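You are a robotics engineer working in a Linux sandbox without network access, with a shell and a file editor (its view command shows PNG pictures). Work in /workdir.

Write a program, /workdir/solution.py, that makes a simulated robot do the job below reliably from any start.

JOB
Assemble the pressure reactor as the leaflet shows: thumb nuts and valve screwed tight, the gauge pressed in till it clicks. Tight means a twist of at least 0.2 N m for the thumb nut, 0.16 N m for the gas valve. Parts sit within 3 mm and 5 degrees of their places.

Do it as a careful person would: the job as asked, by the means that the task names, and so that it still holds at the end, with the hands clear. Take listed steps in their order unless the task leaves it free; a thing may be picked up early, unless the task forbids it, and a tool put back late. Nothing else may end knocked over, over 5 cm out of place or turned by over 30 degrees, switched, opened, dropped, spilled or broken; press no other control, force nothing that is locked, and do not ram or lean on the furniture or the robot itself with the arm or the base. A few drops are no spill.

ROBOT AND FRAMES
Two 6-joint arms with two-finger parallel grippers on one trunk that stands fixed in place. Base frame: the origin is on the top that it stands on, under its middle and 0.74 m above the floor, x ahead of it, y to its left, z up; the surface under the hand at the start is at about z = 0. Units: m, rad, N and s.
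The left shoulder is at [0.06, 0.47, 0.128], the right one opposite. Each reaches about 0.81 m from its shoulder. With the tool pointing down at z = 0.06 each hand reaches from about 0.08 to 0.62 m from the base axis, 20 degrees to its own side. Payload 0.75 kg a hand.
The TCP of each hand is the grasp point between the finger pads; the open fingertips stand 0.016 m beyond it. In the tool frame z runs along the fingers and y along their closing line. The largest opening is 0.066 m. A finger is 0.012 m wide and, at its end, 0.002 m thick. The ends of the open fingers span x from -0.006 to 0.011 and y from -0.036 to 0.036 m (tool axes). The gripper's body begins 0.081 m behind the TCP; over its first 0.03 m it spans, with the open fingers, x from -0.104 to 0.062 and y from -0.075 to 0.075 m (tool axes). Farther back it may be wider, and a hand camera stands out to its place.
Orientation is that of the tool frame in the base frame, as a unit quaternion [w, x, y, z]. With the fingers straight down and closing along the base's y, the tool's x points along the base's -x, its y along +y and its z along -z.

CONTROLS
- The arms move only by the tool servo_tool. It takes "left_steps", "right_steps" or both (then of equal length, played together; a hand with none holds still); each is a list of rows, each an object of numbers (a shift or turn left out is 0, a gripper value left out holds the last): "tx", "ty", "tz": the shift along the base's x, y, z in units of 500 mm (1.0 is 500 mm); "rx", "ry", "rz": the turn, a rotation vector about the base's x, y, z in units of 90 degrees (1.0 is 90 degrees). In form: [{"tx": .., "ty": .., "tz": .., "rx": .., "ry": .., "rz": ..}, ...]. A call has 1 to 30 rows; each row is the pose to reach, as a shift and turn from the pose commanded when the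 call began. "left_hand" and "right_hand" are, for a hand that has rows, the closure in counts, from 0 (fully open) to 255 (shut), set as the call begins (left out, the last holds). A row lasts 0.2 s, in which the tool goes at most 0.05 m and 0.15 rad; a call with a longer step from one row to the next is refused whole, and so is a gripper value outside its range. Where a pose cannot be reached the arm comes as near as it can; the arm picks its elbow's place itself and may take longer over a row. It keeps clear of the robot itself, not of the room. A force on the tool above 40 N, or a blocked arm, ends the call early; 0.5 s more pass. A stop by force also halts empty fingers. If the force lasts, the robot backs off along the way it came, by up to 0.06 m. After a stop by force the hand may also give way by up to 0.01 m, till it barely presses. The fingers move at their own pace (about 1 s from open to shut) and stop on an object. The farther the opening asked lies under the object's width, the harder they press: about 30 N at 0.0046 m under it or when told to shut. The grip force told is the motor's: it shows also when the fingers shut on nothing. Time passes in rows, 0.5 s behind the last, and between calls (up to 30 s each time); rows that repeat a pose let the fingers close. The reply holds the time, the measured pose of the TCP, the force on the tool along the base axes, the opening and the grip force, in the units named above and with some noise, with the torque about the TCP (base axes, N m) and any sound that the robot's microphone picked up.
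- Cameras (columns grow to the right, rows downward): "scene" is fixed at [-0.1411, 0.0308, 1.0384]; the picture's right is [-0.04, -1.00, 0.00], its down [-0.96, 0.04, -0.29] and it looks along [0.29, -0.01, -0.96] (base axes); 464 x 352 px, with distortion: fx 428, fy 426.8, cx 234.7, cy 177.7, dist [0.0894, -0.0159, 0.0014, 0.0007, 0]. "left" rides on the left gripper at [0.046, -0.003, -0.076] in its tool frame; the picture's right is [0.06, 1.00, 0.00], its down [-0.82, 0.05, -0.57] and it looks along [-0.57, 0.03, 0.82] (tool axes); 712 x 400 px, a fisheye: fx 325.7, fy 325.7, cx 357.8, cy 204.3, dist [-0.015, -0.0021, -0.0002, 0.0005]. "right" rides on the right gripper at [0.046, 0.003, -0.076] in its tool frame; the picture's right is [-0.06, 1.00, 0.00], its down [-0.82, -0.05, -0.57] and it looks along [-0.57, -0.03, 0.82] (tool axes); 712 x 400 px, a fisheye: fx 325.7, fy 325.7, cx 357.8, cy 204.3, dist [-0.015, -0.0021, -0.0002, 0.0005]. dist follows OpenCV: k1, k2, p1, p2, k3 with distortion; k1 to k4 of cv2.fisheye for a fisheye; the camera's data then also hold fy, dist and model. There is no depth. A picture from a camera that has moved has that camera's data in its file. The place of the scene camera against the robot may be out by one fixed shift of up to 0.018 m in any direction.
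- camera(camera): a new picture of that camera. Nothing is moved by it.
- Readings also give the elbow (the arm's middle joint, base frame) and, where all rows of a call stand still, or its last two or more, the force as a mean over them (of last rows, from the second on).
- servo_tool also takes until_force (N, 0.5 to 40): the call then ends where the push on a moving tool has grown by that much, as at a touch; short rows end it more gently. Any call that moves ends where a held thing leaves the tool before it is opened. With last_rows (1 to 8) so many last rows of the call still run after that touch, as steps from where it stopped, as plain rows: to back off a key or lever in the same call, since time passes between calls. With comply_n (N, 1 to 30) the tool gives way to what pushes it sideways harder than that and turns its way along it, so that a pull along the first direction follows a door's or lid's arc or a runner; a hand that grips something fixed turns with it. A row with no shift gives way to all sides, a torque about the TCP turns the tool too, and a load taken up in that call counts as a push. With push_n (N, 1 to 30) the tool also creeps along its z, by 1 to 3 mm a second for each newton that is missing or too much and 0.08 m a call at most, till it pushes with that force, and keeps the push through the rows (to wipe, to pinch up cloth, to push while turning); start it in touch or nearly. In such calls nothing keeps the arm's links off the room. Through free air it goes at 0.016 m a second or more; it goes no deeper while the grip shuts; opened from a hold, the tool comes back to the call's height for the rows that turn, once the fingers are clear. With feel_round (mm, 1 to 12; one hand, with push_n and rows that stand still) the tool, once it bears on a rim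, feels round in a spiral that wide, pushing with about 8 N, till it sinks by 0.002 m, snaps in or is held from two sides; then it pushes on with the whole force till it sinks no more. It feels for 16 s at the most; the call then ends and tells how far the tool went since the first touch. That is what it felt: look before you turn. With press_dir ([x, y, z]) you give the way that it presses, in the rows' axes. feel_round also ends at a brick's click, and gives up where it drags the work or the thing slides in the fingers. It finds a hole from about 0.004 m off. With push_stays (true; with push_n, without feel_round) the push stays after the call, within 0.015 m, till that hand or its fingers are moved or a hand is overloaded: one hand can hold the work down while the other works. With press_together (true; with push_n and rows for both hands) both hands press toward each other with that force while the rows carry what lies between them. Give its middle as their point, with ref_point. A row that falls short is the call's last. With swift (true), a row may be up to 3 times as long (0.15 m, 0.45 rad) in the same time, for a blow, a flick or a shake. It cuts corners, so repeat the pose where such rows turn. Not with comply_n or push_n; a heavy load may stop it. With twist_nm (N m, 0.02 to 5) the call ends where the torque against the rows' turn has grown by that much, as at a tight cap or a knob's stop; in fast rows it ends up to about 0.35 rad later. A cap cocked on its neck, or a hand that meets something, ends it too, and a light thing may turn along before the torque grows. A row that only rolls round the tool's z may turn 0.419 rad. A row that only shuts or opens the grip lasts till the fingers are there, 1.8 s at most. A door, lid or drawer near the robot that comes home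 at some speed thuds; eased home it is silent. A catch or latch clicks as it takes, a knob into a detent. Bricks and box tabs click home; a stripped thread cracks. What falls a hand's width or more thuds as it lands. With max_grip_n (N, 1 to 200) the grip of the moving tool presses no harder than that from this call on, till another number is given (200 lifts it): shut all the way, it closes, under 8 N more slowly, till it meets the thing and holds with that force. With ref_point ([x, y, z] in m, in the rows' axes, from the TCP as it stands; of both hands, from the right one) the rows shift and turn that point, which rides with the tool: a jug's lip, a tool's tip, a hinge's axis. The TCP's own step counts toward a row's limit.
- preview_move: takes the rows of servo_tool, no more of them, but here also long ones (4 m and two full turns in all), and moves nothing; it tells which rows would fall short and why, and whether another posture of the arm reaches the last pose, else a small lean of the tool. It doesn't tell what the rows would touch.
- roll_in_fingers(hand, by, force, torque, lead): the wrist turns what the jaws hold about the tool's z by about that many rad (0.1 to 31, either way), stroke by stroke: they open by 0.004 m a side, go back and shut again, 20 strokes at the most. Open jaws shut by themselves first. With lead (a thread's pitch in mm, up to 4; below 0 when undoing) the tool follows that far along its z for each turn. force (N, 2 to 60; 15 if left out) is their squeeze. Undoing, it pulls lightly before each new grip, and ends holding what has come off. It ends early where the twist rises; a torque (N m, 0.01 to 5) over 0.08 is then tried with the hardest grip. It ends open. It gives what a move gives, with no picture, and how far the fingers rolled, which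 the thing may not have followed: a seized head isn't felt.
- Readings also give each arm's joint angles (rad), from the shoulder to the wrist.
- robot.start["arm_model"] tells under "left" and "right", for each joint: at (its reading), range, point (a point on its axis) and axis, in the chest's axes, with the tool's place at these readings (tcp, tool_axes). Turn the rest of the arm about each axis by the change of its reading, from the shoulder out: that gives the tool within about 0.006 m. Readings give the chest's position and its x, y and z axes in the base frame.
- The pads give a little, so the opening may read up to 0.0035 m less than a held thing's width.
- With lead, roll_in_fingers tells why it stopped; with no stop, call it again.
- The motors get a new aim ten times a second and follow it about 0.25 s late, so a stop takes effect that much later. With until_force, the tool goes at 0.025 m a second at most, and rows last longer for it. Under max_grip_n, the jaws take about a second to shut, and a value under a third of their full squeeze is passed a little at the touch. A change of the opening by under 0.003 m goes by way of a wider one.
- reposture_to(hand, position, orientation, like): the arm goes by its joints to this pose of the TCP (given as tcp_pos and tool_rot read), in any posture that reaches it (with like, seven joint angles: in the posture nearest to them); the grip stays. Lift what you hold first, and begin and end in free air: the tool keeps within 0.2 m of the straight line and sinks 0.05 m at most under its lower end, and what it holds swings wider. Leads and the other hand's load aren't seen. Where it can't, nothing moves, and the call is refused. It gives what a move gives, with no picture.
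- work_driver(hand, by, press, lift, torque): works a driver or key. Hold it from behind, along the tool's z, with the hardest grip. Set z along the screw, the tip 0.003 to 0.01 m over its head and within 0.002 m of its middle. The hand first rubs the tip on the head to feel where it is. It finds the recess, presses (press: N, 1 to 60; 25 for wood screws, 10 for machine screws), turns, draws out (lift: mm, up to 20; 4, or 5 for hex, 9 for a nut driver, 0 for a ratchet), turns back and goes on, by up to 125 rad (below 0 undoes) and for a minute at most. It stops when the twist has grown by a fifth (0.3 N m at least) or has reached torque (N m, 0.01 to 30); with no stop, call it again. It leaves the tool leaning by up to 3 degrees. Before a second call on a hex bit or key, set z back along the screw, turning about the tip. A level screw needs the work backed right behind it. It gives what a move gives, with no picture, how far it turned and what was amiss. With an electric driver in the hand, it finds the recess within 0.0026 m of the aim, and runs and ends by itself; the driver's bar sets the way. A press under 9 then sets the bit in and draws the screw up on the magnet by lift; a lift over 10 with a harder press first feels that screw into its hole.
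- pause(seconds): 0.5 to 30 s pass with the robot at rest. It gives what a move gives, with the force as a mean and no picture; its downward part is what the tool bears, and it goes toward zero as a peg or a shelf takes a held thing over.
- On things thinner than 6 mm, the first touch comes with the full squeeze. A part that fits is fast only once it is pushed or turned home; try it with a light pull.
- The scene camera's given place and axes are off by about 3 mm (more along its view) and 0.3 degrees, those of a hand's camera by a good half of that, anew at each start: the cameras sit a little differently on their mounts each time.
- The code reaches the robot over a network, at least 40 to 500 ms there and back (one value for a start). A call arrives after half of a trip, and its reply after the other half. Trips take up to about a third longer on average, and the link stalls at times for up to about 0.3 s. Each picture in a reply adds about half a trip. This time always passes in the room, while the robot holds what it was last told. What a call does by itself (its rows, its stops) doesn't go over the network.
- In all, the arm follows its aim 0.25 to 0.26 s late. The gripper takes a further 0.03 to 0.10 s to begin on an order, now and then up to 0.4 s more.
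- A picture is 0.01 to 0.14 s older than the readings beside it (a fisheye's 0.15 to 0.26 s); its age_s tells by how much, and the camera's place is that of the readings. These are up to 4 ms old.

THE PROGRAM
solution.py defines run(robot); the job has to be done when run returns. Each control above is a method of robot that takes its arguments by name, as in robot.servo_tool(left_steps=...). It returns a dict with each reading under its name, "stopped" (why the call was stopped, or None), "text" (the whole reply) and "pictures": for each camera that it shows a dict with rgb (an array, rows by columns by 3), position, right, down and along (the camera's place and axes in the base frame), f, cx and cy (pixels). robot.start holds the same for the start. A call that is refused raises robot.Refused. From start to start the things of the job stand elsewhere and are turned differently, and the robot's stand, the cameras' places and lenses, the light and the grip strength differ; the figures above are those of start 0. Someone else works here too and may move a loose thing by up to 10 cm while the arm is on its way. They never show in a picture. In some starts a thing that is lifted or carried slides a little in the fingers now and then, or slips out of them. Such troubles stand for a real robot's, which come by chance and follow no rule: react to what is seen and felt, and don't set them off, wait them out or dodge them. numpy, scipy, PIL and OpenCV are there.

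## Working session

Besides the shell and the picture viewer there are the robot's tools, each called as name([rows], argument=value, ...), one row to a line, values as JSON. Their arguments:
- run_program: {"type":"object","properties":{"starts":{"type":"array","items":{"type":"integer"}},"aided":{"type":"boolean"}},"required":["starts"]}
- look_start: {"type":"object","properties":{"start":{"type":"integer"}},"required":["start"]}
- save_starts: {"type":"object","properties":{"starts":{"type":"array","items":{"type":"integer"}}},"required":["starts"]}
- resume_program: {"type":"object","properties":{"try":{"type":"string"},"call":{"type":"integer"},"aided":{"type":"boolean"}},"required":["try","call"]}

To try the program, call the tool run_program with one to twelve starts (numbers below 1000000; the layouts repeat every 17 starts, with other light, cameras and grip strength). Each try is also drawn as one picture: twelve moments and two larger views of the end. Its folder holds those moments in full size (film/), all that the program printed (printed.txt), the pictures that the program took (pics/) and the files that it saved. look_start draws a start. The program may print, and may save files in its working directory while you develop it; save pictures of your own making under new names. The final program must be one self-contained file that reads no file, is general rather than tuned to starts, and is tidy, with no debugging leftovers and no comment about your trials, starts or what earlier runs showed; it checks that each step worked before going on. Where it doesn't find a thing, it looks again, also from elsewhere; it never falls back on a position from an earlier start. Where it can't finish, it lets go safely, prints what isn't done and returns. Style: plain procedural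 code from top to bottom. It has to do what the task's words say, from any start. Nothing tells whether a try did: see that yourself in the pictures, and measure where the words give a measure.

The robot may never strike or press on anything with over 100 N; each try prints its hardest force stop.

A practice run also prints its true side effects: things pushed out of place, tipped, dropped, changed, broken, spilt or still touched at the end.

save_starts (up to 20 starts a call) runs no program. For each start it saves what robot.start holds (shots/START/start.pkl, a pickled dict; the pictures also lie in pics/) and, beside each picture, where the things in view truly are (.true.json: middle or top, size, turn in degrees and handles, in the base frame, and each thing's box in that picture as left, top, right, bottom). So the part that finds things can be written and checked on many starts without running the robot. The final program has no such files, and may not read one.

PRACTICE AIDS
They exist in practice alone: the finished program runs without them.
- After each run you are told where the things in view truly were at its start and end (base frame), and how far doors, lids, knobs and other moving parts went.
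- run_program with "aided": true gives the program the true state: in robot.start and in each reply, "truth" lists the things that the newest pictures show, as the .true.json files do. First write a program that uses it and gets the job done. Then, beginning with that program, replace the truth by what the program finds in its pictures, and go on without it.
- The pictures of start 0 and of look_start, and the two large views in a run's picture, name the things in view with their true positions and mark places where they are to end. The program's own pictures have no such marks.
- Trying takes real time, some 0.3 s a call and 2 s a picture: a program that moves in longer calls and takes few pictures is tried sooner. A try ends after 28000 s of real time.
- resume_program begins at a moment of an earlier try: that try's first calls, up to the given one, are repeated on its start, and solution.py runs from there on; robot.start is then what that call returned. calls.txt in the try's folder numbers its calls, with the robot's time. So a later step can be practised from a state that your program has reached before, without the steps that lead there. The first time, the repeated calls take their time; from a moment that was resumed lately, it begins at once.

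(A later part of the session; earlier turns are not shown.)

```bash
cd /workdir && cat src/a_geom.py src/b_shapes.py src/c_camera.py src/d_fit.py
```

```text
import cv2
import numpy as np
from scipy.spatial.transform import Rotation

cv2.setNumThreads(1)

MM = 0.001
DEG = np.pi / 180
X, Y, Z = np.eye(3)
HANDS = ("left", "right")
OTHER = {"left": "right", "right": "left"}


# ---------------------------------------------------------------- geometry

def pose(R=np.eye(3), p=(0, 0, 0)):
    R, p = np.asarray(R), np.asarray(p)
    T = np.zeros(np.broadcast_shapes(R.shape[:-2], p.shape[:-1]) + (4, 4))
    T[..., :3, :3], T[..., :3, 3], T[..., 3, 3] = R, p, 1
    return T


def shift(*p):
    return pose(p=np.hstack(p))


def turn(axis, angle):
    """Pose (or stack of poses) turned about the x, y or z axis (0, 1, 2)."""
    i, j = (axis + 1) % 3, (axis + 2) % 3
    T = np.zeros(np.shape(angle) + (4, 4))
    T[..., 3, 3] = T[..., axis, axis] = 1
    T[..., i, i] = T[..., j, j] = np.cos(angle)
    T[..., j, i] = np.sin(angle)
    T[..., i, j] = -T[..., j, i]
    return T


def inverse(T):
    R = np.swapaxes(T[..., :3, :3], -1, -2)
    return pose(R, -(R @ T[..., :3, 3:])[..., 0])


def apply(T, points):
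    return points @ np.swapaxes(T[..., :3, :3], -1, -2) + T[..., None, :3, 3]


def norm(v):
    return np.sqrt(np.einsum("...i,...i", v, v))


def unit(v):
    return v / (norm(v)[..., None] + 1e-12)


def wrap(angle, period=2 * np.pi):
    return (angle + period / 2) % period - period / 2


def rotvec(T):
    return Rotation.from_matrix(T[..., :3, :3]).as_rotvec()


def twist(x):
    """Pose from a rotation vector followed by a shift."""
    return pose(cv2.Rodrigues(np.array(x[:3], float))[0], x[3:])


def difference(A, B):
    """Turn and shift, in base axes, that take pose B to pose A."""
    return np.concatenate([rotvec(A @ inverse(B)), A[..., :3, 3] - B[..., :3, 3]], -1)


def grid(*ranges):
    """All combinations of the ranges' values, as one flat array for each range."""
    return [values.ravel() for values in np.meshgrid(*ranges, indexing="ij")]


def tilt(T):
    return np.arccos(np.clip(T[..., 2, 2], -1, 1))


def yaw(T):
    return np.arctan2(T[..., 1, 0] - T[..., 0, 1], T[..., 0, 0] + T[..., 1, 1])


# ---------------------------------------------------------------- the arms

SHOULDER = {"left": np.array([0.06, 0.47, 0.128]), "right": np.array([0.06, -0.47, 0.128])}
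SIGN = {"left": -1, "right": 1}
UPPER_ARM, UPPER_BEND, FOREARM, WRIST_TO_TCP = 0.30594, 0.1974, 0.3, 0.1997
LOW = np.array([-3.054, -1.815, 0.035, -3.054, -1.8326, -3.054])
HIGH = np.array([3.054, 1.2217, 3.1067, 3.054, 2.199, 3.054])
DOWN = turn(1, np.pi)
LOAD = {h: 0.0 for h in HANDS}


def links(h, q):
    """Frames at the shoulder, the elbow, the wrist (before and after its roll) and the TCP."""
    s = SIGN[h]
    waist = shift(SHOULDER[h]) @ turn(2, s * q[..., 0])
    elbow = waist @ turn(1, q[..., 1] + UPPER_BEND) @ shift(UPPER_ARM * Z) @ turn(1, q[..., 2] - UPPER_BEND)
    wrist = elbow @ shift(FOREARM * Z) @ turn(2, s * q[..., 3])
    tool = wrist @ turn(1, q[..., 4]) @ turn(2, s * q[..., 5]) @ shift(WRIST_TO_TCP * Z)
    return waist, elbow, wrist, tool


def forward(h, q):
    return links(h, q)[3]


def joint_axes(h, q):
    """Direction of each joint's axis, and a point on it."""
    waist, elbow, wrist, tool = links(h, q)
    s = SIGN[h]
    axes = [s * waist[..., :3, 2], waist[..., :3, 1], elbow[..., :3, 1],
            s * wrist[..., :3, 2], wrist[..., :3, 1], s * tool[..., :3, 2]]
    points = [F[..., :3, 3] for F in (waist, waist, elbow, wrist, wrist, tool)]
    return np.stack(axes, -2), np.stack(points, -2)


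def jacobian(h, q, point):
    """Turn (three rows) and shift of a point on the tool (three rows) for each joint."""
    axes, points = joint_axes(h, q)
    return np.swapaxes(np.concatenate([axes, np.cross(axes, point[..., None, :] - points)], -1), -1, -2)


def solve_arm(h, T):
    """Joint angles for tool poses, with the elbow up; NaN out of reach."""
    s = SIGN[h]
    w = T[..., :3, 3] - T[..., :3, 2] * WRIST_TO_TCP - SHOULDER[h]
    azimuth = np.arctan2(w[..., 1], w[..., 0])
    c = (norm(w) ** 2 - UPPER_ARM ** 2 - FOREARM ** 2) / (2 * UPPER_ARM * FOREARM)
    bend = np.arccos(np.where(np.abs(c) < 1, c, np.nan))
    lean = np.arctan2(norm(w[..., :2]), w[..., 2]) - np.arctan2(FOREARM * np.sin(bend), UPPER_ARM + FOREARM * c)
    M = turn(1, -lean - bend) @ turn(2, -azimuth) @ T
    return np.stack([s * azimuth, lean - UPPER_BEND, bend + UPPER_BEND, s * np.arctan2(M[..., 1, 2], M[..., 0, 2]),
                     tilt(M), s * np.arctan2(M[..., 2, 1], -M[..., 2, 0])], -1)


def weight_torque(h, q, load=None):
    """Torque of the arm's weight and load about each joint; the links bend under it."""
    axes, points = joint_axes(h, q)
    hand = 0.55 * points[..., 3, :] + 0.45 * points[..., 5, :]
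    torque = 0
    for mass, centre, joints in ((0.8, points[..., 1:3, :].mean(-2), 2), (0.75, points[..., 2:4, :].mean(-2), 3),
                                 (0.6, hand, 5), (LOAD[h] if load is None else load, points[..., 5, :], 5)):
        torque = torque + (np.cross(centre[..., None, :] - points, -9.8 * mass * Z) * axes).sum(-1) * (np.arange(6) < joints)
    return torque


# ---------------------------------------------------------------- shapes

BENCH, STEEL, WHITE, BLACK, BRASS, RED, GREEN, BLUE = range(8)
SOLID = np.dtype([("pose", float, (4, 4)), ("half", float, 3), ("flare", float, 4), ("round", bool),
                  ("bore", float), ("colour", int), ("edges", bool)])


def block(x, y, z, colour, place=np.eye(4), edges=True, flare=(0, 0, 0, 0)):
    """A box that spans the ranges x, y and z, in mm; flare leans its four sides."""
    low, high = np.array([x, y, z], float).T * MM
    return np.array([(place @ shift((low + high) / 2), (high - low) / 2, flare, False, 0, colour, edges)], SOLID)


def drum(radius, z, colour, place=np.eye(4), edges=True, bore=0):
    """A cylinder or tube along z, in mm."""
    solid = block((-radius, radius), (-radius, radius), z, colour, place, edges)
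    solid["round"], solid["bore"] = True, bore * MM
    return solid


def joined(*shapes):
    return np.concatenate([np.zeros(0, SOLID), *shapes])


def placed(shape, T):
    shape = shape.copy()
    shape["pose"] = T @ shape["pose"]
    return shape


STUDS = [shift(x * 0.029, y * 0.029, 0) for x, y in ((1, 1), (-1, -1), (1, -1), (-1, 1))]
SIDEWAYS = turn(1, np.pi / 2)
SHAPES = {
    "reactor": joined(block((-65, 65), (-65, 65), (0, 10), BLUE), drum(44, (10, 81.5), BLUE), drum(31, (81.5, 99), BLACK),
                      drum(52, (99, 112), STEEL, bore=22.5), *[drum(3.7, (112, 140), STEEL, T) for T in STUDS],
                      block((-12, 12), (-88, 88), (0, 8), STEEL, edges=False)),
    "liner": joined(drum(22, (0, 91), WHITE, bore=18), drum(18, (0, 5), WHITE, edges=False)),
    "lid": joined(drum(22, (6, 15), WHITE), drum(17.5, (0, 6), WHITE)),
    "gasket": drum(29, (0, 6), RED, bore=23.3),
    "head": joined(drum(52, (0, 9), STEEL), drum(26, (9, 23), STEEL), drum(9, (23, 31), STEEL, edges=False),
                   drum(4.5, (31, 42), STEEL), *[drum(4.3, (9, 9.1), BLACK, T) for T in STUDS]),
    "nut": joined(drum(12.6, (19, 31), BRASS), drum(8, (0, 19), BRASS)),
    "valve": joined(drum(9.2, (22, 29), GREEN, shift(0, 0, 0.0315) @ SIDEWAYS), drum(9, (44, 60), BRASS),
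                    block((-12.6, 12.6), (-12.6, 12.6), (14, 43.6), STEEL), drum(9, (0, 14), STEEL)),
    "gauge": joined(drum(24.8, (-10.7, 10.7), BLACK, shift(0, 0, 0.05) @ SIDEWAYS), drum(7.6, (13, 26), BRASS),
                    drum(4, (0, 13), BRASS), drum(23, (10.7, 11), WHITE, shift(0, 0, 0.05) @ SIDEWAYS)),
    "board": block((-110, 110), (-65, 65), (0, 12), WHITE),
    "stand": joined(drum(26, (-14, 0), WHITE, edges=False), drum(21, (0, 5), WHITE)),
    "leaflet": block((0, 3), (-210, 210), (0, 297), WHITE, turn(1, 27 * DEG)),
}
ROUND_KINDS = ("liner", "lid", "gasket", "nut")
MASS = dict(head=0.7, valve=0.12, liner=0.08, gauge=0.08)


def hand_shape(opening):
    finger = joined(block((-16, 20), (0, 14), (-50, 16), BLACK, edges=False, flare=(-0.39, -0.33, -0.36, 0)),
                    block((-26, 32), (0, 28), (-73, -50), BLACK, edges=False))
    mirrored = finger.copy()
    mirrored["pose"][:, 1, 3] *= -1
    mirrored["flare"] = finger["flare"][:, [0, 1, 3, 2]]
    return joined(placed(finger, shift(0, opening / 2, 0)), placed(mirrored, shift(0, -opening / 2, 0)),
                  block((-32, 30), (-75, 75), (-112, -73), BLACK, edges=False),
                  block((-118, -32), (-36, 36), (-190, -88), BLACK, edges=False), drum(38, (-230, -112), BLACK, edges=False))


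def arm_shape(h, q):
    waist, elbow, wrist, _ = links(h, q)
    upper = waist @ turn(1, q[1])
    return joined(drum(35, (-30, 330), BLACK, upper, False), drum(35, (-60, 320), BLACK, elbow, False),
                  drum(75, (-128, 30), BLACK, waist, False))


def cast(solids, eye, directions):
    """How far each ray runs till it meets a solid, and which one it meets (-1: none)."""
    R, offset = solids["pose"][:, :3, :3], solids["pose"][:, :3, 3] - eye
    size = norm(solids["half"]) + np.abs(solids["flare"]).sum(1) * solids["half"][:, 2]
    gap = (offset ** 2).sum(1) - size ** 2
    ray, k = np.nonzero(directions @ offset.T > np.where(gap > 0, np.sqrt(np.abs(gap)), -np.inf))
    o = -(offset[:, None] @ R)[k, 0]
    v = np.einsum("ni,nij->nj", directions[ray], R[k]) + 1e-12
    half, flare = solids["half"][k], solids["flare"][k]

    def outward(p):
        p = np.repeat(p, 2, 1) * [1, -1, 1, -1, 1, -1]
        p[:, :4] -= flare * p[:, 4:5]
        return p

    def circle(radius):
        a, b = (v[:, :2] ** 2).sum(1), (o[:, :2] * v[:, :2]).sum(1)
        root = np.sqrt(np.maximum(b * b - a * ((o[:, :2] ** 2).sum(1) - radius ** 2), 0))
        return (-b - root) / a, (-b + root) / a

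    rate = outward(v)
    t = (np.repeat(half, 2, 1) - outward(o)) / rate
    enter, leave = circle(np.where(solids["round"][k], half[:, 0], 9))
    near = np.maximum(np.where(rate < 0, t, -np.inf).max(1), enter)
    far = np.minimum(np.where(rate > 0, t, np.inf).min(1), leave)
    enter, leave = circle(solids["bore"][k])
    near = np.where((near > enter) & (near < leave), leave, near)
    depth = np.full((len(directions), len(solids) + 1), np.inf)
    depth[ray, k + 1] = np.where((far > near) & (near > 0), near, np.inf)
    return depth.min(1), depth.argmin(1) - 1


def outline(solids, eye, spacing):
    """Points on the edges and contours of solids as seen from the eye, and the edges' directions."""
    points, tangents = [np.zeros((0, 3))], [np.zeros((0, 3))]
    for solid in solids[solids["edges"]]:
        T, half = solid["pose"], solid["half"]
        o = (eye - T[:3, 3]) @ T[:3, :3]
        step, lines, p, t = spacing * norm(o), [], [], []
        if solid["round"]:
            for radius, z in ((half[0], half[2]), (half[0] * (half[2] > MM), -half[2]), (solid["bore"], half[2])):
                a = np.linspace(0, 2 * np.pi, int(np.clip(2 * np.pi * radius / step, 8, 72)) * (radius > 0), endpoint=False)
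                p.append(np.c_[radius * np.cos(a), radius * np.sin(a), z + 0 * a])
                t.append(np.c_[-np.sin(a), np.cos(a), 0 * a])
            if norm(o[:2]) > 1.05 * half[0] and half[2] > MM:
                a = np.arctan2(o[1], o[0]) + np.array([1, -1]) * np.arccos(half[0] / norm(o[:2]))
                lines = [(2, np.array([np.cos(b), np.sin(b), 0])) for b in a]
        else:
            lines = [(k, np.roll([0, a, b], k)) for k in range(3) for a in (1, -1) for b in (1, -1)]
        for k, middle in lines:
            n = int(np.clip(2 * half[k] / step, 2, 30))
            t.append(np.tile(np.eye(3)[k], (n, 1)))
            p.append((middle + t[-1] * ((2 * np.arange(n) + 1) / n - 1)[:, None]) * half)
        points.append(apply(T, np.vstack(p)))
        tangents.append(np.vstack(t) @ T[:3, :3].T)
    return np.vstack(points), np.vstack(tangents)


def distance(solids, points):
    """Distance from each point to the nearest solid; below zero inside it."""
    best = np.full(points.shape[:-1], 1.0)
    for solid in solids:
        p = (points - solid["pose"][:3, 3]) @ solid["pose"][:3, :3]
        out = np.abs(p) - solid["half"]
        if solid["round"]:
            radius = np.hypot(p[..., 0], p[..., 1])
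            out[..., 0] = np.maximum(radius - solid["half"][0], solid["bore"] - radius if solid["bore"] else -1)
            out[..., 1] = -1
        best = np.minimum(best, norm(np.maximum(out, 0)) + np.minimum(out.max(-1), 0))
    return best


# ---------------------------------------------------------------- cameras and calibration

# For each arm: joint offsets, sag under its own weight, turn and shift of the camera on its mount.
DOUBT = np.r_[np.array([2, 1, 1, 4, 3, 4, 0.15, 0.15, 0.15, 0.2, 0.2, 0.2]) * DEG, [1.5 * MM] * 3]
ERRORS = {h: np.zeros(15) for h in HANDS}
MOUNT, LENS = {}, {}


def bent(h, q, errors=None):
    """True joint angles for readings."""
    errors = ERRORS[h] if errors is None else errors
    return q + errors[:6] + weight_torque(h, q) * np.r_[0, errors[6:8], 0, errors[8], 0]


def camera_mount(h, errors=None):
    return MOUNT[h] @ twist((ERRORS[h] if errors is None else errors)[9:])


def camera_pose(h, q, errors=None):
    return forward(h, bent(h, q, errors)) @ camera_mount(h, errors)


def project(h, camera, points):
    lens, p = LENS[h], (points - camera[:3, 3]) @ camera[:3, :3]
    r = np.hypot(p[..., 0], p[..., 1]) + 1e-12
    angle = np.arctan2(r, p[..., 2])
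    square, (k1, k2, k3, k4) = np.minimum(angle, 1.6) ** 2, map(float, lens["dist"])
    scale = angle * (1 + square * (k1 + square * (k2 + square * (k3 + square * k4)))) / r
    return np.stack([p[..., 0] * scale * lens["f"] + lens["cx"], p[..., 1] * scale * lens["fy"] + lens["cy"]], -1)


def rays(h, pixels):
    """Directions, in the camera's axes, in which pixels look."""
    lens = LENS[h]
    p = (pixels - [lens["cx"], lens["cy"]]) / [lens["f"], lens["fy"]]
    angle = r = norm(p) + 1e-12
    for _ in range(3):
        angle = r / np.polyval([*lens["dist"][::-1], 1], angle ** 2)
    return np.concatenate([p * (np.sin(angle) / r)[..., None], np.cos(angle)[..., None]], -1)


def in_frame(h, pixels, margin=3):
    lens = LENS[h]
    inside = ((pixels > margin) & (pixels < np.array(lens["size"]) - 1 - margin)).all(-1)
    return inside & (norm(pixels - [lens["cx"], lens["cy"]]) < 1.05 * lens["f"] - margin)


def sample(image, pixels):
    flat = pixels.reshape(-1, 2).astype(np.float32)
    padded = np.vstack([flat, np.zeros((1024 - len(flat) % 1024, 2), np.float32)]).reshape(-1, 1024, 2)
    values = cv2.remap(image, padded, None, cv2.INTER_LINEAR, borderMode=cv2.BORDER_REPLICATE)
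    return values.reshape(-1, *image.shape[2:])[:len(flat)].reshape(pixels.shape[:-1] + image.shape[2:]).astype(np.float32)


def robot_in(view):
    """The solids of both arms as they stood when the picture was taken."""
    h, shapes = view["hand"], []
    for side in HANDS:
        q = bent(side, view["q"][side])
        tool = view["pose"] @ inverse(camera_mount(h)) if side == h else forward(side, q)
        shapes += [placed(hand_shape(view["opening"][side]), tool), arm_shape(side, q)]
    return joined(*shapes)


def features(view):
    """Directions and descriptors of the picture's marks that are not on the robot."""
    h, camera = view["hand"], view["pose"]
    grey = cv2.cvtColor(view["rgb"], cv2.COLOR_RGB2GRAY)
    marks, descriptors = cv2.SIFT_create(1200, contrastThreshold=0.015).detectAndCompute(grey, None)
    if len(marks) < 8:
        return np.zeros((0, 3)), np.zeros((0, 128), np.float32)
    pixels = cv2.KeyPoint_convert(marks).astype(float) - 0.25
    around = rays(h, pixels[:, None] + [[0, 0], [9, 0], [-9, 0], [0, 9], [0, -9]])
    hidden = cast(robot_in(view), camera[:3, 3], around.reshape(-1, 3) @ camera[:3, :3].T)[1].reshape(-1, 5).max(1) >= 0
    keep = ~hidden & in_frame(h, pixels, 6)
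    return around[keep, 0], np.sqrt(descriptors / descriptors.sum(1, keepdims=True))[keep]


def matches(views):
    """Marks that two pictures share: the pictures' numbers and the two directions."""
    found, pairs = [features(view) for view in views], []
    for i, (a, first) in enumerate(found):
        for j, (b, second) in enumerate(found[:i]):
            if min(len(a), len(b)) < 8:
                continue
            likeness = first @ second.T
            best = likeness.argmax(1)
            top = 1 - np.partition(likeness, -2, 1)[:, -2:]
            good = np.flatnonzero((top[:, 1] < 0.6 * top[:, 0]) & (likeness.argmax(0)[best] == np.arange(len(a))))
            good = good[np.argsort(top[good, 1] / top[good, 0])[:80]]
            pairs.append(np.c_[np.full(len(good), i), np.full(len(good), j), a[good], b[best[good]]])
    return np.vstack(pairs)


def calibrate(views):
    """Finds the arms' errors at which the rays to shared marks meet. Gives the number of marks that agree."""
    pairs = matches(views)
    i, j = pairs[:, :2].T.astype(int)
    hands = np.array([view["hand"] for view in views])
    q = np.array([view["q"][view["hand"]] for view in views])

    def misses(x):
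        T = np.zeros((len(views), 4, 4))
        for h, errors in zip(HANDS, x.reshape(2, -1) * DOUBT):
            T[hands == h] = camera_pose(h, q[hands == h], errors)
        a, b = np.einsum("nij,nj->ni", T[i, :3, :3], pairs[:, 2:5]), np.einsum("nij,nj->ni", T[j, :3, :3], pairs[:, 5:])
        base = T[i, :3, 3] - T[j, :3, 3]
        across = np.cross(a, base)
        return (across * b).sum(1) / np.sqrt((across ** 2 + np.cross(b, base) ** 2).sum(1) + 1e-5) * LENS["left"]["f"]

    x = np.concatenate([ERRORS[h] / DOUBT for h in HANDS])
    for scale in (30, 20, 14, 10, 7, 5, 3, 2, 1.4, 1, 0.7, 0.5, 0.5, 0.5):
        miss = misses(x)
        J = np.stack([misses(x + 1e-4 * step) - miss for step in np.eye(len(x))], 1) / 1e-4
        weight = 1 / (1 + (miss / scale) ** 2) ** 2 / (2 * scale) ** 2
        x = x - np.linalg.solve((J.T * weight) @ J + np.eye(len(x)), (J.T * weight) @ miss + x)
    ERRORS.update(zip(HANDS, x.reshape(2, -1) * DOUBT))
    for view in views:
        view["pose"] = camera_pose(view["hand"], view["q"][view["hand"]])
    return int((np.abs(misses(x)) < 1).sum())


# ---------------------------------------------------------------- fitting shapes to pictures

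BENCH_COLOUR = np.array([112, 124, 128])
GAIN = {h: np.ones(3) for h in HANDS}
AROUND = 6 * MM * np.vstack([np.zeros(3), -np.eye(3), np.eye(3)])


def balance(views):
    """Sets each camera's gains so that the bench looks the same in all light."""
    grid = np.stack(np.meshgrid(np.arange(0.06, 0.36, 0.01), np.arange(-0.4, 0.4, 0.01), [0.0]), -1).reshape(-1, 3)
    for h in HANDS:
        colours = np.vstack([sample(view["rgb"], pixels[seen]) for view in views if view["hand"] == h
                             for pixels, seen in [sight(view, grid, robot_in(view))]])
        GAIN[h] = (BENCH_COLOUR / np.median(colours, 0)).astype(np.float32)


def sight(view, points, solids):
    """Where points lie in the picture, and whether they show there."""
    eye = view["pose"][:3, 3]
    pixels = project(view["hand"], view["pose"], points)
    seen = in_frame(view["hand"], pixels)
    seen[seen] = cast(solids, eye, unit(points[seen] - eye))[0] > norm(points[seen] - eye) - 0.4 * MM
    return pixels, seen


def colours_at(view, pixels):
    return sample(view["rgb"], pixels) * GAIN[view["hand"]]


def ramp(value, low, high):
    return np.clip((value - low) / (high - low), 0, 1)


def likeness(rgb):
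    """How well balanced pixel colours pass for each of the materials."""
    r, g, b = np.moveaxis(np.log(rgb + 6), -1, 0)
    red = ramp(r - g, 0.3, 0.5) * ramp(r - b, 0.25, 0.5) * ramp(g - b - 0.8 * (r - g), 0.1, -0.2)
    brass = ramp(g - b, 0.15, 0.4) * ramp(r - g, -0.15, -0.03) * (1 - red)
    green = ramp(g - r, 0.25, 0.45) * ramp(g - b, 0.12, 0.35)
    blue = ramp(b - r, 0.25, 0.45) * (1 - green)
    plain = 1 - np.maximum(np.maximum(red, brass), green)
    black = ramp(g, 4.5, 4.1) * plain * (1 - blue)
    white = ramp(b - r, 0.12, 0.075) * ramp(g, 4.0, 4.5) * plain
    return np.stack([plain * (1 - 0.7 * black), 0.3 + 0.7 * plain, white, black, brass, red, green, blue], -1)


def contour(view, shape, scene, spacing=0.011):
    """The edge points of a shape that show in a picture, with the materials on their two sides."""
    h, camera = view["hand"], view["pose"]
    points, tangents = outline(shape, camera[:3, 3], spacing)
    pixels, seen = sight(view, points, scene)
    points, pixels = points[seen], pixels[seen]
    along = unit(project(h, camera, points + 1e-5 * tangents[seen]) - pixels)
    beside = pixels[:, None] + np.array([[-1.5], [1.5]]) * (along[:, None, ::-1] * [-1, 1])
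    met = cast(scene, camera[:3, 3], rays(h, beside).reshape(-1, 3) @ camera[:3, :3].T)[1].reshape(-1, 2)
    sides = np.append(scene["colour"], BENCH)[met]
    keep = (sides != BLACK).any(1)
    return points[keep], tangents[seen][keep], sides[keep], np.where(met[:, 0] == met[:, 1], 0.4, 1)[keep]


def seek_edges(view, points, tangents, sides, blur):
    """For each contour point: its normal in the picture, the pixels to the best edge along it, and how good that is."""
    h, camera = view["hand"], view["pose"]
    pixels = project(h, camera, points)
    along = unit(project(h, camera, points + 1e-5 * tangents) - pixels)
    normal = along[:, ::-1] * [-1, 1]
    step = 0.5 if blur < 2 else 1.0
    k, reach = int(1 / step), np.ceil(2.2 * blur) + 2
    s = np.arange(-reach, reach + 0.1, step)
    rgb = colours_at(view, pixels[:, None, None] + s[:, None, None] * normal[:, None, None] + [[-1], [1]] * along[:, None, None]).mean(2)
    level = np.sqrt(rgb + 8)
    slope = norm(level[:, 3 * k:-k] - level[:, k:-3 * k])
    like, n = likeness(rgb), np.arange(len(points))
    before, after = like[n, :, sides[:, 0]], like[n, :, sides[:, 1]]
    change = (before[:, :-4 * k] - before[:, 4 * k:]) + (after[:, 4 * k:] - after[:, :-4 * k])
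    fitting = (0.3 + 0.7 * before[:, :-4 * k] * after[:, 4 * k:]) * np.clip(1 + 0.5 * change, 0.3, 1.3)
    peak = (slope[:, 1:-1] >= slope[:, 2:]) & (slope[:, 1:-1] > slope[:, :-2])
    s = s[2 * k + 1:-2 * k - 1]
    merit = peak * (slope ** 2 / (slope ** 2 + 0.5) * fitting)[:, 1:-1] * np.exp(-0.5 * (s / blur) ** 2)
    best = merit.argmax(1)
    a, b, c = (slope[n, best + d] for d in range(3))
    return normal, s[best] + step * np.clip(0.5 * (a - c) / (a - 2 * b + c - 1e-9), -0.5, 0.5), np.minimum(merit[n, best], 1)


def body(kind, T, doubt=None):
    """A thing at a pose; doubt (turns, then shifts, along base axes) frees it for fitting."""
    return dict(kind=kind, pose=T, doubt=doubt)


def solids_of(things):
    return joined(*[placed(SHAPES[thing["kind"]], thing["pose"]) for thing in things])


def middle(thing):
    return (thing["pose"] @ SHAPES[thing["kind"]]["pose"][0])[:3, 3]


def nudged(T, x, centre):
    return shift(centre) @ twist(x) @ shift(-centre) @ T


def pose_in(view, thing):
    """Where a thing was when a picture was taken: what a hand holds drifts with it."""
    return view["drift"] @ thing["pose"] if "drift" in view and "grasp" in thing else thing["pose"]


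def fit(things, views, blurs, others=()):
    """Moves the things, and the cameras that are in doubt, till the contours lie on the pictures' edges."""
    items = [*things, *views]
    prior = np.concatenate([np.array(item.get("doubt") or [1e-7] * 6) ** -2 for item in items])
    moved = np.zeros(len(prior))
    for turn_number, blur in enumerate(blurs):
        centres = [middle(thing) for thing in things] + [view["pose"][:3, 3] for view in views]
        if turn_number % 2 == 0:
            scene, contours = solids_of(others), []
            for v, view in enumerate(views):
                seen = [body(thing["kind"], pose_in(view, thing)) for thing in things]
                solids = joined(solids_of(seen), scene, robot_in(view))
                for t, thing in enumerate(seen):
                    points, tangents, sides, weight = contour(view, solids_of([thing]), solids)
                    if len(points):
                        contours.append((t, v, apply(inverse(thing["pose"]), points), tangents @ thing["pose"][:3, :3], sides, weight))
        H, g, score = np.diag(prior), -prior * moved, np.zeros((len(things), len(views), 2))
        for t, v, points, tangents, sides, weight in contours:
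            T, view, c = pose_in(views[v], things[t]), views[v], len(things) + v
            points = apply(T, points)
            reach = blur * max(1, 0.22 / norm(points.mean(0) - centres[c]))
            normal, offset, merit = seek_edges(view, points, tangents @ T[:3, :3].T, sides, reach)
            pixels = project(view["hand"], view["pose"], points[:, None] + 1e-6 * np.eye(4, 3, -1))
            rate = ((pixels[:, 1:] - pixels[:, :1]) * normal[:, None]).sum(-1) * 1e6
            J = np.c_[np.cross(points - centres[t], rate), rate, np.cross(rate, points - centres[c]), -rate]
            where = np.r_[6 * t:6 * t + 6, 6 * c:6 * c + 6]
            weighted = J.T * (merit * weight / (0.5 + 0.25 * reach) ** 2)
            H[np.ix_(where, where)] += weighted @ J
            g[where] += weighted @ offset
            score[t, v] = merit @ weight, weight.sum()
        x = np.linalg.solve(H, g)
        moved += x
        for item, step, centre in zip(items, x.reshape(-1, 6), centres):
            if item.get("kind") in ROUND_KINDS:
                step[:3] -= item["pose"][:3, 2] * (item["pose"][:3, 2] @ step[:3])
            item["pose"] = nudged(item["pose"], step, centre)
    spread = np.sqrt(np.diag(np.linalg.inv(H))).reshape(-1, 6)
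    for thing, tally, error in zip(things, score, spread):
        thing.update(match=tally[:, 0].sum() / (tally[:, 1].sum() + 3), shown=tally[:, 1].sum(), error=error, tally=tally)


def fit_widely(thing, views, blurs, others, offsets=AROUND):
    """Fits a thing; while it matches poorly also from shifted guesses, of which a clearly better one is kept."""
    best, cameras = None, views
    for offset in offsets:
        trial = dict(thing, pose=shift(offset) @ thing["pose"])
        moved = [dict(view, pose=shift(offset * bool(view.get("doubt"))) @ view["pose"]) for view in views]
        fit([trial], moved, blurs, others)
        if best is None or trial["match"] > best["match"] + 0.04:
            best, cameras = trial, moved
        if best["match"] > 0.63:
            break
    for item, fitted in zip([thing, *views], [best, *cameras]):
        item.update(fitted)
```

```bash
cd /workdir && cat src/e_find.py src/f_clear.py
```

```text
# ---------------------------------------------------------------- finding things

THINGS, FURNITURE, PATTERNS = {}, {}, {}
POLE = joined(drum(46, (0, 45), BLACK, edges=False), drum(40, (45, 115), BLACK, edges=False),
              drum(22, (0, 900), BLACK, shift(0, 0, 0.09) @ turn(1, -20 * DEG), False),
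              *[drum(115, (0, 22), BLACK, shift(*SHOULDER[h][:2], 0), False) for h in HANDS])


def attitudes(tilts, headings, spins=(0,)):
    t, a, s = (np.array(values) * DEG for values in grid(tilts, headings, spins))
    return turn(2, a) @ turn(1, t) @ turn(2, s)


ROUND = range(0, 360, 24)
ANY_WAY = np.vstack([attitudes([0], range(0, 360, 15)), attitudes([55, 70, 90, 108, 125], ROUND, range(0, 360, 30))])
ATTITUDES = {
    "reactor": attitudes([0], range(-40, 50, 10)), "leaflet": attitudes([0], range(-12, 13, 4)),
    "board": attitudes([0], range(-90, 90, 5)),
    "head": np.vstack([attitudes([0], range(0, 90, 10)), attitudes([15], range(0, 360, 45), (0, 30, 60))]),
    "liner": np.vstack([attitudes([0], [0]), attitudes([90], range(0, 360, 15))]),
    "lid": np.vstack([attitudes([0, 180], [0]), attitudes([25, 155], range(0, 360, 45))]),
    "gasket": np.vstack([attitudes([0], [0]), attitudes([15, 35], range(0, 360, 45))]),
    "nut": np.vstack([attitudes([0, 180], [0]), attitudes([78, 95], ROUND)]), "valve": ANY_WAY, "gauge": ANY_WAY,
}


def marks_in(view, blur):
    """For each pixel: its likeness to the materials, and the edges near it as a tensor."""
    rgb = cv2.GaussianBlur(view["rgb"].astype(np.float32), None, 0.8) * GAIN[view["hand"]]
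    u, v = (cv2.Sobel(np.sqrt(rgb + 8), -1, *order) / 4 for order in ((1, 0), (0, 1)))
    tensor = np.stack([(u * u).sum(-1), (u * v).sum(-1), (v * v).sum(-1)], -1)
    tensor /= tensor[..., :1] + tensor[..., 2:] + 0.5
    return [cv2.GaussianBlur(maps, None, blur) for maps in (likeness(rgb)[..., WHITE:], tensor * max(1, 0.7 * blur))]


def depths_in(view, solids):
    """How far the view is free of the solids and the robot, at every fourth pixel."""
    h, camera = view["hand"], view["pose"]
    pixels = np.stack(np.meshgrid(*[np.arange(0, size, 4.0) for size in LENS[h]["size"]]), -1)
    directions = rays(h, pixels).reshape(-1, 3) @ camera[:3, :3].T
    depth = cast(joined(solids, robot_in(view)), camera[:3, 3], directions)[0].reshape(pixels.shape[:2])
    return cv2.erode((depth.clip(max=0.6) * in_frame(h, pixels)).astype(np.float32), np.ones((3, 3)))


def gather(views, low, high, pitch, known):
    """Cuts a box into cells. For each: the level edges that the pictures show there, and the mean likeness to the materials."""
    x, y, z = (np.arange(a, b, pitch) for a, b in zip(low, high))
    sums = np.zeros((len(z), len(x) * len(y), 9), np.float32)
    layer = np.transpose(grid(x, y, [0.0])).astype(np.float32)
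    for view in views:
        h, camera = view["hand"], view["pose"].astype(np.float32)
        (materials, edges), free = marks_in(view, 0.35 * pitch * LENS[h]["f"] / max(camera[2, 3], 0.15)), depths_in(view, known)
        for height, total in zip(z, sums):
            points = layer + np.float32(height * Z)
            pixels = project(h, camera, points)
            seen = np.flatnonzero(norm(points - camera[:3, 3]) < sample(free, pixels / 4))
            (a, b), (c, d) = (rate.reshape(-1, 2)[seen].T for rate in np.gradient(pixels.reshape(len(x), len(y), 2), axis=(0, 1)))
            uu, uv, vv = sample(edges, pixels[seen]).T
            xx, yy = uu * a * a + 2 * uv * a * b + vv * b * b, uu * c * c + 2 * uv * c * d + vv * d * d
            xy, strength = uu * a * c + uv * (a * d + b * c) + vv * b * d, (uu + vv) / (xx + yy + 1e-9)
            total[seen] += np.c_[(yy - xx) * strength, -2 * xy * strength, sample(materials, pixels[seen]), np.ones_like(uu)]
    cells = (sums[..., :8] / (sums[..., 8:] + 0.7)).reshape(len(z), len(x), len(y), 8)
    dark = known[known["colour"] == BLACK]
    open_bench = np.min([distance(dark, layer + height * Z) for height in (0.03, 0.09)], 0) > 0.025
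    return dict(low=np.array(low), pitch=pitch, cells=cells, views=views, open=open_bench.reshape(len(x), len(y)))


def lowest(shape):
    """The height of a shape's lowest point."""
    up, half = np.abs(shape["pose"][:, 2, :3]), shape["half"]
    down = np.where(shape["round"], norm(up[:, :2]) * half[:, 0] + up[:, 2] * half[:, 2], (up * half).sum(1))
    return (shape["pose"][:, 2, 3] - down).min()


def resting(kind, T):
    """The pose at which a thing in an attitude rests on the origin."""
    return shift(*-(T @ SHAPES[kind]["pose"][0])[:2, 3], -lowest(placed(SHAPES[kind], T))) @ T


def inner_points(kind):
    """Points spread through the solids of a kind of thing."""
    random = np.random.default_rng(0)
    spread = [(solid, apply(solid["pose"][0], random.uniform(-0.95, 0.95, (200, 3)) * solid["half"][0])) for solid in SHAPES[kind][:, None]]
    return np.vstack([points[distance(solid, points) < 0][:24] for solid, points in spread])


def patterns(kind):
    """For each attitude of a resting thing: its pose, and the points, channels and weights that tell it in the cells."""
    if kind not in PATTERNS:
        shape, inner, PATTERNS[kind] = SHAPES[kind], inner_points(kind), []
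        above, aslant = 2 * Z, apply(turn(2, np.arange(3) * 120 * DEG), np.array([[1.0, 0, 1.7]]))[:, 0]
        for T in ATTITUDES[kind]:
            T = resting(kind, T)
            solids = placed(shape, T)
            edge, tangents = outline(solids, above, norm(shape["half"][0]) / 12)
            level = (tangents[:, 0] + 1j * tangents[:, 1]) ** 2
            shown = (cast(solids, above, unit(edge - above))[0] > norm(edge - above) - 2 * MM) & (np.abs(level) > 0.6)
            edge, level = edge[shown], level[shown] / shown.sum()
            thirds = [apply(T, inner[k::3]) for k in range(3)]
            colours = np.hstack([solids["colour"][cast(solids, eye, unit(part - eye))[1]] for eye, part in zip(aslant, thirds)])
            telling = np.where(colours == STEEL, 0.2, 1)
            PATTERNS[kind].append((T, np.vstack([edge, edge, *thirds]), np.r_[np.repeat([0, 1], len(edge)), np.maximum(colours, WHITE)],
                                   np.r_[level.real, level.imag, 0.6 * telling / telling.sum()]))
    return PATTERNS[kind]


def guesses(kind, field, supports):
    """Poses on the supports at which a kind of thing may rest, with their scores, best first."""
    cells, pitch = field["cells"], field["pitch"]
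    cue = cv2.blur(cells[..., max(SHAPES[kind]["colour"][0], WHITE)].max(0), (2, 2))
    if kind in ("gasket", "gauge"):
        cue = 4 * cv2.blur(cue * field["open"], (13, 13))
    if kind == "gauge":
        cue *= 0.3 + cv2.dilate(cells[..., BRASS].max(0) * field["open"], np.ones((25, 25)))
    spots = np.argwhere(cue > 0.25)
    spots = spots[np.argsort(-cue[tuple(spots.T)])[:400000 // len(ATTITUDES[kind])]]
    found, starts = [], (spots @ cells.strides[1:3])[:, None] // 4
    for T, points, channels, weights in patterns(kind) if len(spots) else []:
        for support in supports:
            steps = np.round((points + Z * (support - field["low"][2])) / pitch).astype(int)[:, [2, 0, 1]]
            use = (steps[:, 0] >= 0) & (steps[:, 0] < len(cells))
            scores = cells.take(starts + (steps @ cells.strides[:3] // 4 + channels)[use], mode="clip") @ weights[use]
            for _ in range(6):
                best = scores.argmax()
                found.append((scores[best], np.r_[field["low"][:2] + spots[best] * pitch, support], T))
                scores[np.abs(spots - spots[best]).max(1) * pitch < 0.02] = -1
    return ((score, shift(spot) @ T) for score, spot, T in sorted(found, key=lambda guess: -guess[0]))


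def nearest_views(thing, views, count):
    """The pictures that show a thing best."""
    points, others = apply(thing["pose"], inner_points(thing["kind"])[::3]), [t for t in THINGS.values() if t is not thing]
    shown = [sight(view, points, joined(solids_of(others), robot_in(view)))[1].mean() / norm(view["pose"][:3, 3] - points[0])
             for view in views]
    return [views[k] for k in np.argsort(shown)[::-1][:count] if shown[k] > 0]


def resting_doubt(T, shifts=5 * MM):
    """A thing that stands on its foot or its head can't lean."""
    lean = 0.015 if abs(T[2, 2]) > 0.995 else 0.15
    return [lean, lean, 0.2, shifts, shifts, 0.6 * shifts]


def find(kind, field, supports):
    """The thing of this kind that best fits the pictures and isn't where a known thing is; None if none does."""
    known, points = joined(POLE, solids_of(THINGS.values())), inner_points(kind)
    blurs = [6, 4, 3, 2, 1.5, 1.5] if field["pitch"] > 5 * MM else [3, 2.5, 2, 1.5, 1.2, 1.2]
    tried, rivals = [], []
    for score, T in guesses(kind, field, supports):
        enough = any(rival["match"] > 0.56 and (len(tried) >= 6 or score < 0.7 * rival["score"]) for rival in rivals)
        if enough or len(tried) == 20 or score < 0.25:
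            break
        new = all(norm(apply(T, points) - other).mean() > 0.4 * norm(points.std(0)) for other in tried)
        if new and (distance(known, apply(T, points)) < -MM).mean() < 0.15:
            tried.append(apply(T, points))
            thing = dict(body(kind, T, resting_doubt(T, 1.3 * field["pitch"])), score=score)
            fit([thing], nearest_views(thing, field["views"], 6), blurs, THINGS.values())
            if thing["match"] > 0.48 and (distance(known, apply(thing["pose"], points)) < -2 * MM).mean() < 0.15:
                rivals.append(thing)
    most = max([thing["shown"] for thing in rivals], default=1)
    return max(rivals, key=lambda thing: (thing["match"] - 0.35) * (thing["shown"] / most) ** 0.5 + 0.7 * thing["score"], default=None)


# ---------------------------------------------------------------- keeping clear

STATE, JOINTS, OPENING = dict(level=0.0, clicked=False, caution=9 * MM), {}, {}
HELD = {h: None for h in HANDS}
HAND_CORE = np.vstack([[[0, -23, -29], [0, 23, -29]], np.transpose(grid([-41, -10, 21], [-37, 0, 37], [-206, -99]))]) * MM
ARM_BASE = block((-143, 53), (-49, 49), (-185, -71), BLACK)


def tool(h):
    """Where the tool truly is."""
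    return forward(h, bent(h, JOINTS[h]))


def reading(h, T):
    """The joint readings at which the tool truly has the poses T; NaN where the arm can't work."""
    true = q = solve_arm(h, T)
    for _ in range(3):
        q = q + true - bent(h, q)
    usable = ((q > LOW + 0.05) & (q < HIGH - 0.05)).all(-1) & (q[..., 2] > UPPER_BEND + 13 * DEG) & (q[..., 4] > 0.25)
    return np.where(usable[..., None], q, np.nan)


def hand_balls(opening):
    """Spheres (x, y, z and radius, in the tool's frame) that cover the hand, with a margin round its body."""
    z, side, across = grid([15, 11, 6, 0, -8, -18, -30, -45, -60], [-1, 1], [0, 0.5, 1])
    root = np.minimum((16 - z) / 66, 1)
    radius = 1 + 12 * root
    x = (1 - across) * (-6 - 20 * root + radius) + across * (6 + 26 * root - radius)
    fingers = np.c_[x, side * (opening / MM / 2 + radius), z, radius]
    rail = np.transpose(grid([-13, 11], [-56, -28, 0, 28, 56], [-94], [30]))
    mount = np.transpose(grid([-93, -55], [-12, 12], [-116, -162], [40]))
    rest = [[46, 0, -98, 32], [52, 0, -125, 36], [0, 0, -140, 48], [0, 0, -200, 52]]
    return np.vstack([fingers, rail, mount, rest]) * MM


def load_balls(kind, grasp):
    """Spheres that cover a held thing; grasp is its pose in the tool's frame."""
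    balls = []
    for solid in SHAPES[kind]:
        radius = min(solid["half"].min(), 0.012)
        spans = [np.linspace(radius - half, half - radius, int(np.ceil(half / max(radius, 0.007)))) for half in solid["half"]]
        centres = np.transpose(grid(*spans))
        if solid["round"]:
            centres[:, :2] *= np.minimum(1, (solid["half"][0] - radius) / (norm(centres[:, :2]) + 1e-9))[:, None]
        balls.append(np.c_[apply(grasp @ solid["pose"], centres), np.full(len(centres), radius)])
    return np.vstack(balls)


def carried(h):
    """Spheres over the hand as it is, with what it holds."""
    balls = hand_balls(OPENING[h])
    return balls if HELD[h] is None else np.vstack([balls, load_balls(HELD[h]["kind"], HELD[h]["grasp"])])


def surroundings(h=None, without=()):
    """The solids in the room; for a hand also the other arm, but not its own load."""
    things = [thing for thing in THINGS.values() if not any(thing is skipped for skipped in (*without, HELD.get(h)))]
    shapes = [POLE, solids_of(things), *FURNITURE.values()]
    if h:
        other = OTHER[h]
        shapes += [placed(hand_shape(OPENING[other]), tool(other)), arm_shape(other, bent(other, JOINTS[other]))]
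    return joined(*shapes)


def own_room(h, q):
    """For each posture, how much nearer the robot lets a hand come to that arm's own base and upper arm."""
    waist, _, _, T = links(h, np.nan_to_num(q))
    hand, upper_arm = apply(T, HAND_CORE) - SHOULDER[h], (waist @ turn(1, np.nan_to_num(q[:, 1])))[:, None, :3, 2]
    beside = hand - upper_arm * np.clip((hand * upper_arm).sum(-1, keepdims=True), 0.031, 0.33)
    return np.minimum(distance(ARM_BASE, hand) - 0.087, norm(beside) - 0.091).min(1) - STATE["caution"]


def room(h, q, balls, solids):
    """For each posture, the least gap between the arm and the solids, the bench or itself, up to 3 cm."""
    waist, elbow, wrist, T = links(h, bent(h, np.nan_to_num(q)))
    arm = [elbow + share * (end - elbow) for end, shares in ((wrist, (0, 0.2, 0.4, 0.6, 0.8)), (waist, (0.25, 0.5))) for share in shares]
    centres = np.concatenate([apply(T, balls[:, :3]), np.stack(arm, 1)[..., :3, 3]], 1)
    radii = np.tile(np.r_[balls[:, 3], np.full(len(arm), 0.05)], (len(q), 1))
    gaps, squares = centres[..., 2] - radii - STATE["level"], norm(centres) ** 2
    gaps[:, 0] = np.minimum(gaps[:, 0], own_room(h, q))
    for solid in solids[:, None]:
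        p = solid["pose"][0, :3, 3]
        near = squares - 2 * (centres.reshape(-1, 3) @ p).reshape(gaps.shape) + p @ p < (norm(solid["half"][0]) + radii + 0.03) ** 2
        if near.any():
            gaps[near] = np.minimum(gaps[near], distance(solid, centres[near]) - radii[near])
    return np.where(np.isnan(q).any(1), -1, np.minimum(gaps.min(1), 0.03))


def between(h, stops, step=0.035):
    """Postures along straight joint moves through the stops, at most a step apart and a matching turn."""
    path = [stops[0]]
    for start, end in zip(stops, stops[1:]):
        T = forward(h, np.linspace(start, end, 9))
        ways = difference(T[1:], T[:-1])
        rows = int(8 * max(norm(ways[:, :3]).max() / 3.1, norm(ways[:, 3:]).max()) / step) + 1
        path.append(np.linspace(start, end, rows + 1)[1:])
    return np.vstack(path)


def escapes(h, q):
    """Postures by which the hand can leave a place: rising by the shoulder, backing along its fingers or rising straight."""
    T = forward(h, bent(h, q))
    backward, upward = reading(h, T @ pose(p=np.outer([-0.05, -0.11], Z))), reading(h, shift(0.12 * Z) @ T)
    lifted = q - np.outer([0, 0.12, 0.3, 0.55], np.eye(6)[1])
    return [stop for stop in (*lifted[:2], backward[0], lifted[2], upward, backward[1], lifted[3]) if not np.isnan(stop).any()]


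def routes(h, start, goal):
    """Ways from one posture to another: direct, by the escapes at both ends, and by random detours."""
    first, last = escapes(h, start), escapes(h, goal)
    for i, j in sorted(zip(*grid(range(len(first)), range(len(last)))), key=sum):
        yield [start, first[i], last[j], goal]
    random = np.random.default_rng(0)
    for _ in range(50):
        detour = (start + goal) / 2 + random.normal([0, -0.3, 0, 0, 0, 0], [0.3, 0.3, 0.3, 0.4, 0.3, 1.0])
        detour = np.clip(detour, np.maximum(LOW + 0.1, [-9, -9, 0.5, -9, 0.3, -9]), HIGH - 0.1)
        yield [start, random.choice(first), detour, random.choice(last), goal]


def route(h, goal):
    """A path to a posture that keeps 25 mm clear, or at least 10 mm, and less only near its ends; None if there is none."""
    start, balls, solids = JOINTS[h], carried(h), surroundings(h)
    at_ends = room(h, np.array([start, goal]), balls, solids)
    ends, best, widest = forward(h, np.array([start, goal]))[:, :3, 3], None, 10 * MM
    for stops in routes(h, start, goal):
        path = between(h, stops)
        fine = np.vstack([path, (path[1:] + path[:-1]) / 2])
        gaps, away = room(h, fine, balls, solids), norm(forward(h, fine)[:, None, :3, 3] - ends)
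        width = gaps[gaps < (at_ends + 0.15 * away).min(1) - 2 * MM].min(initial=1)
        if width > 25 * MM:
            return path
        if width > widest + MM:
            best, widest = path, width
    return best
```

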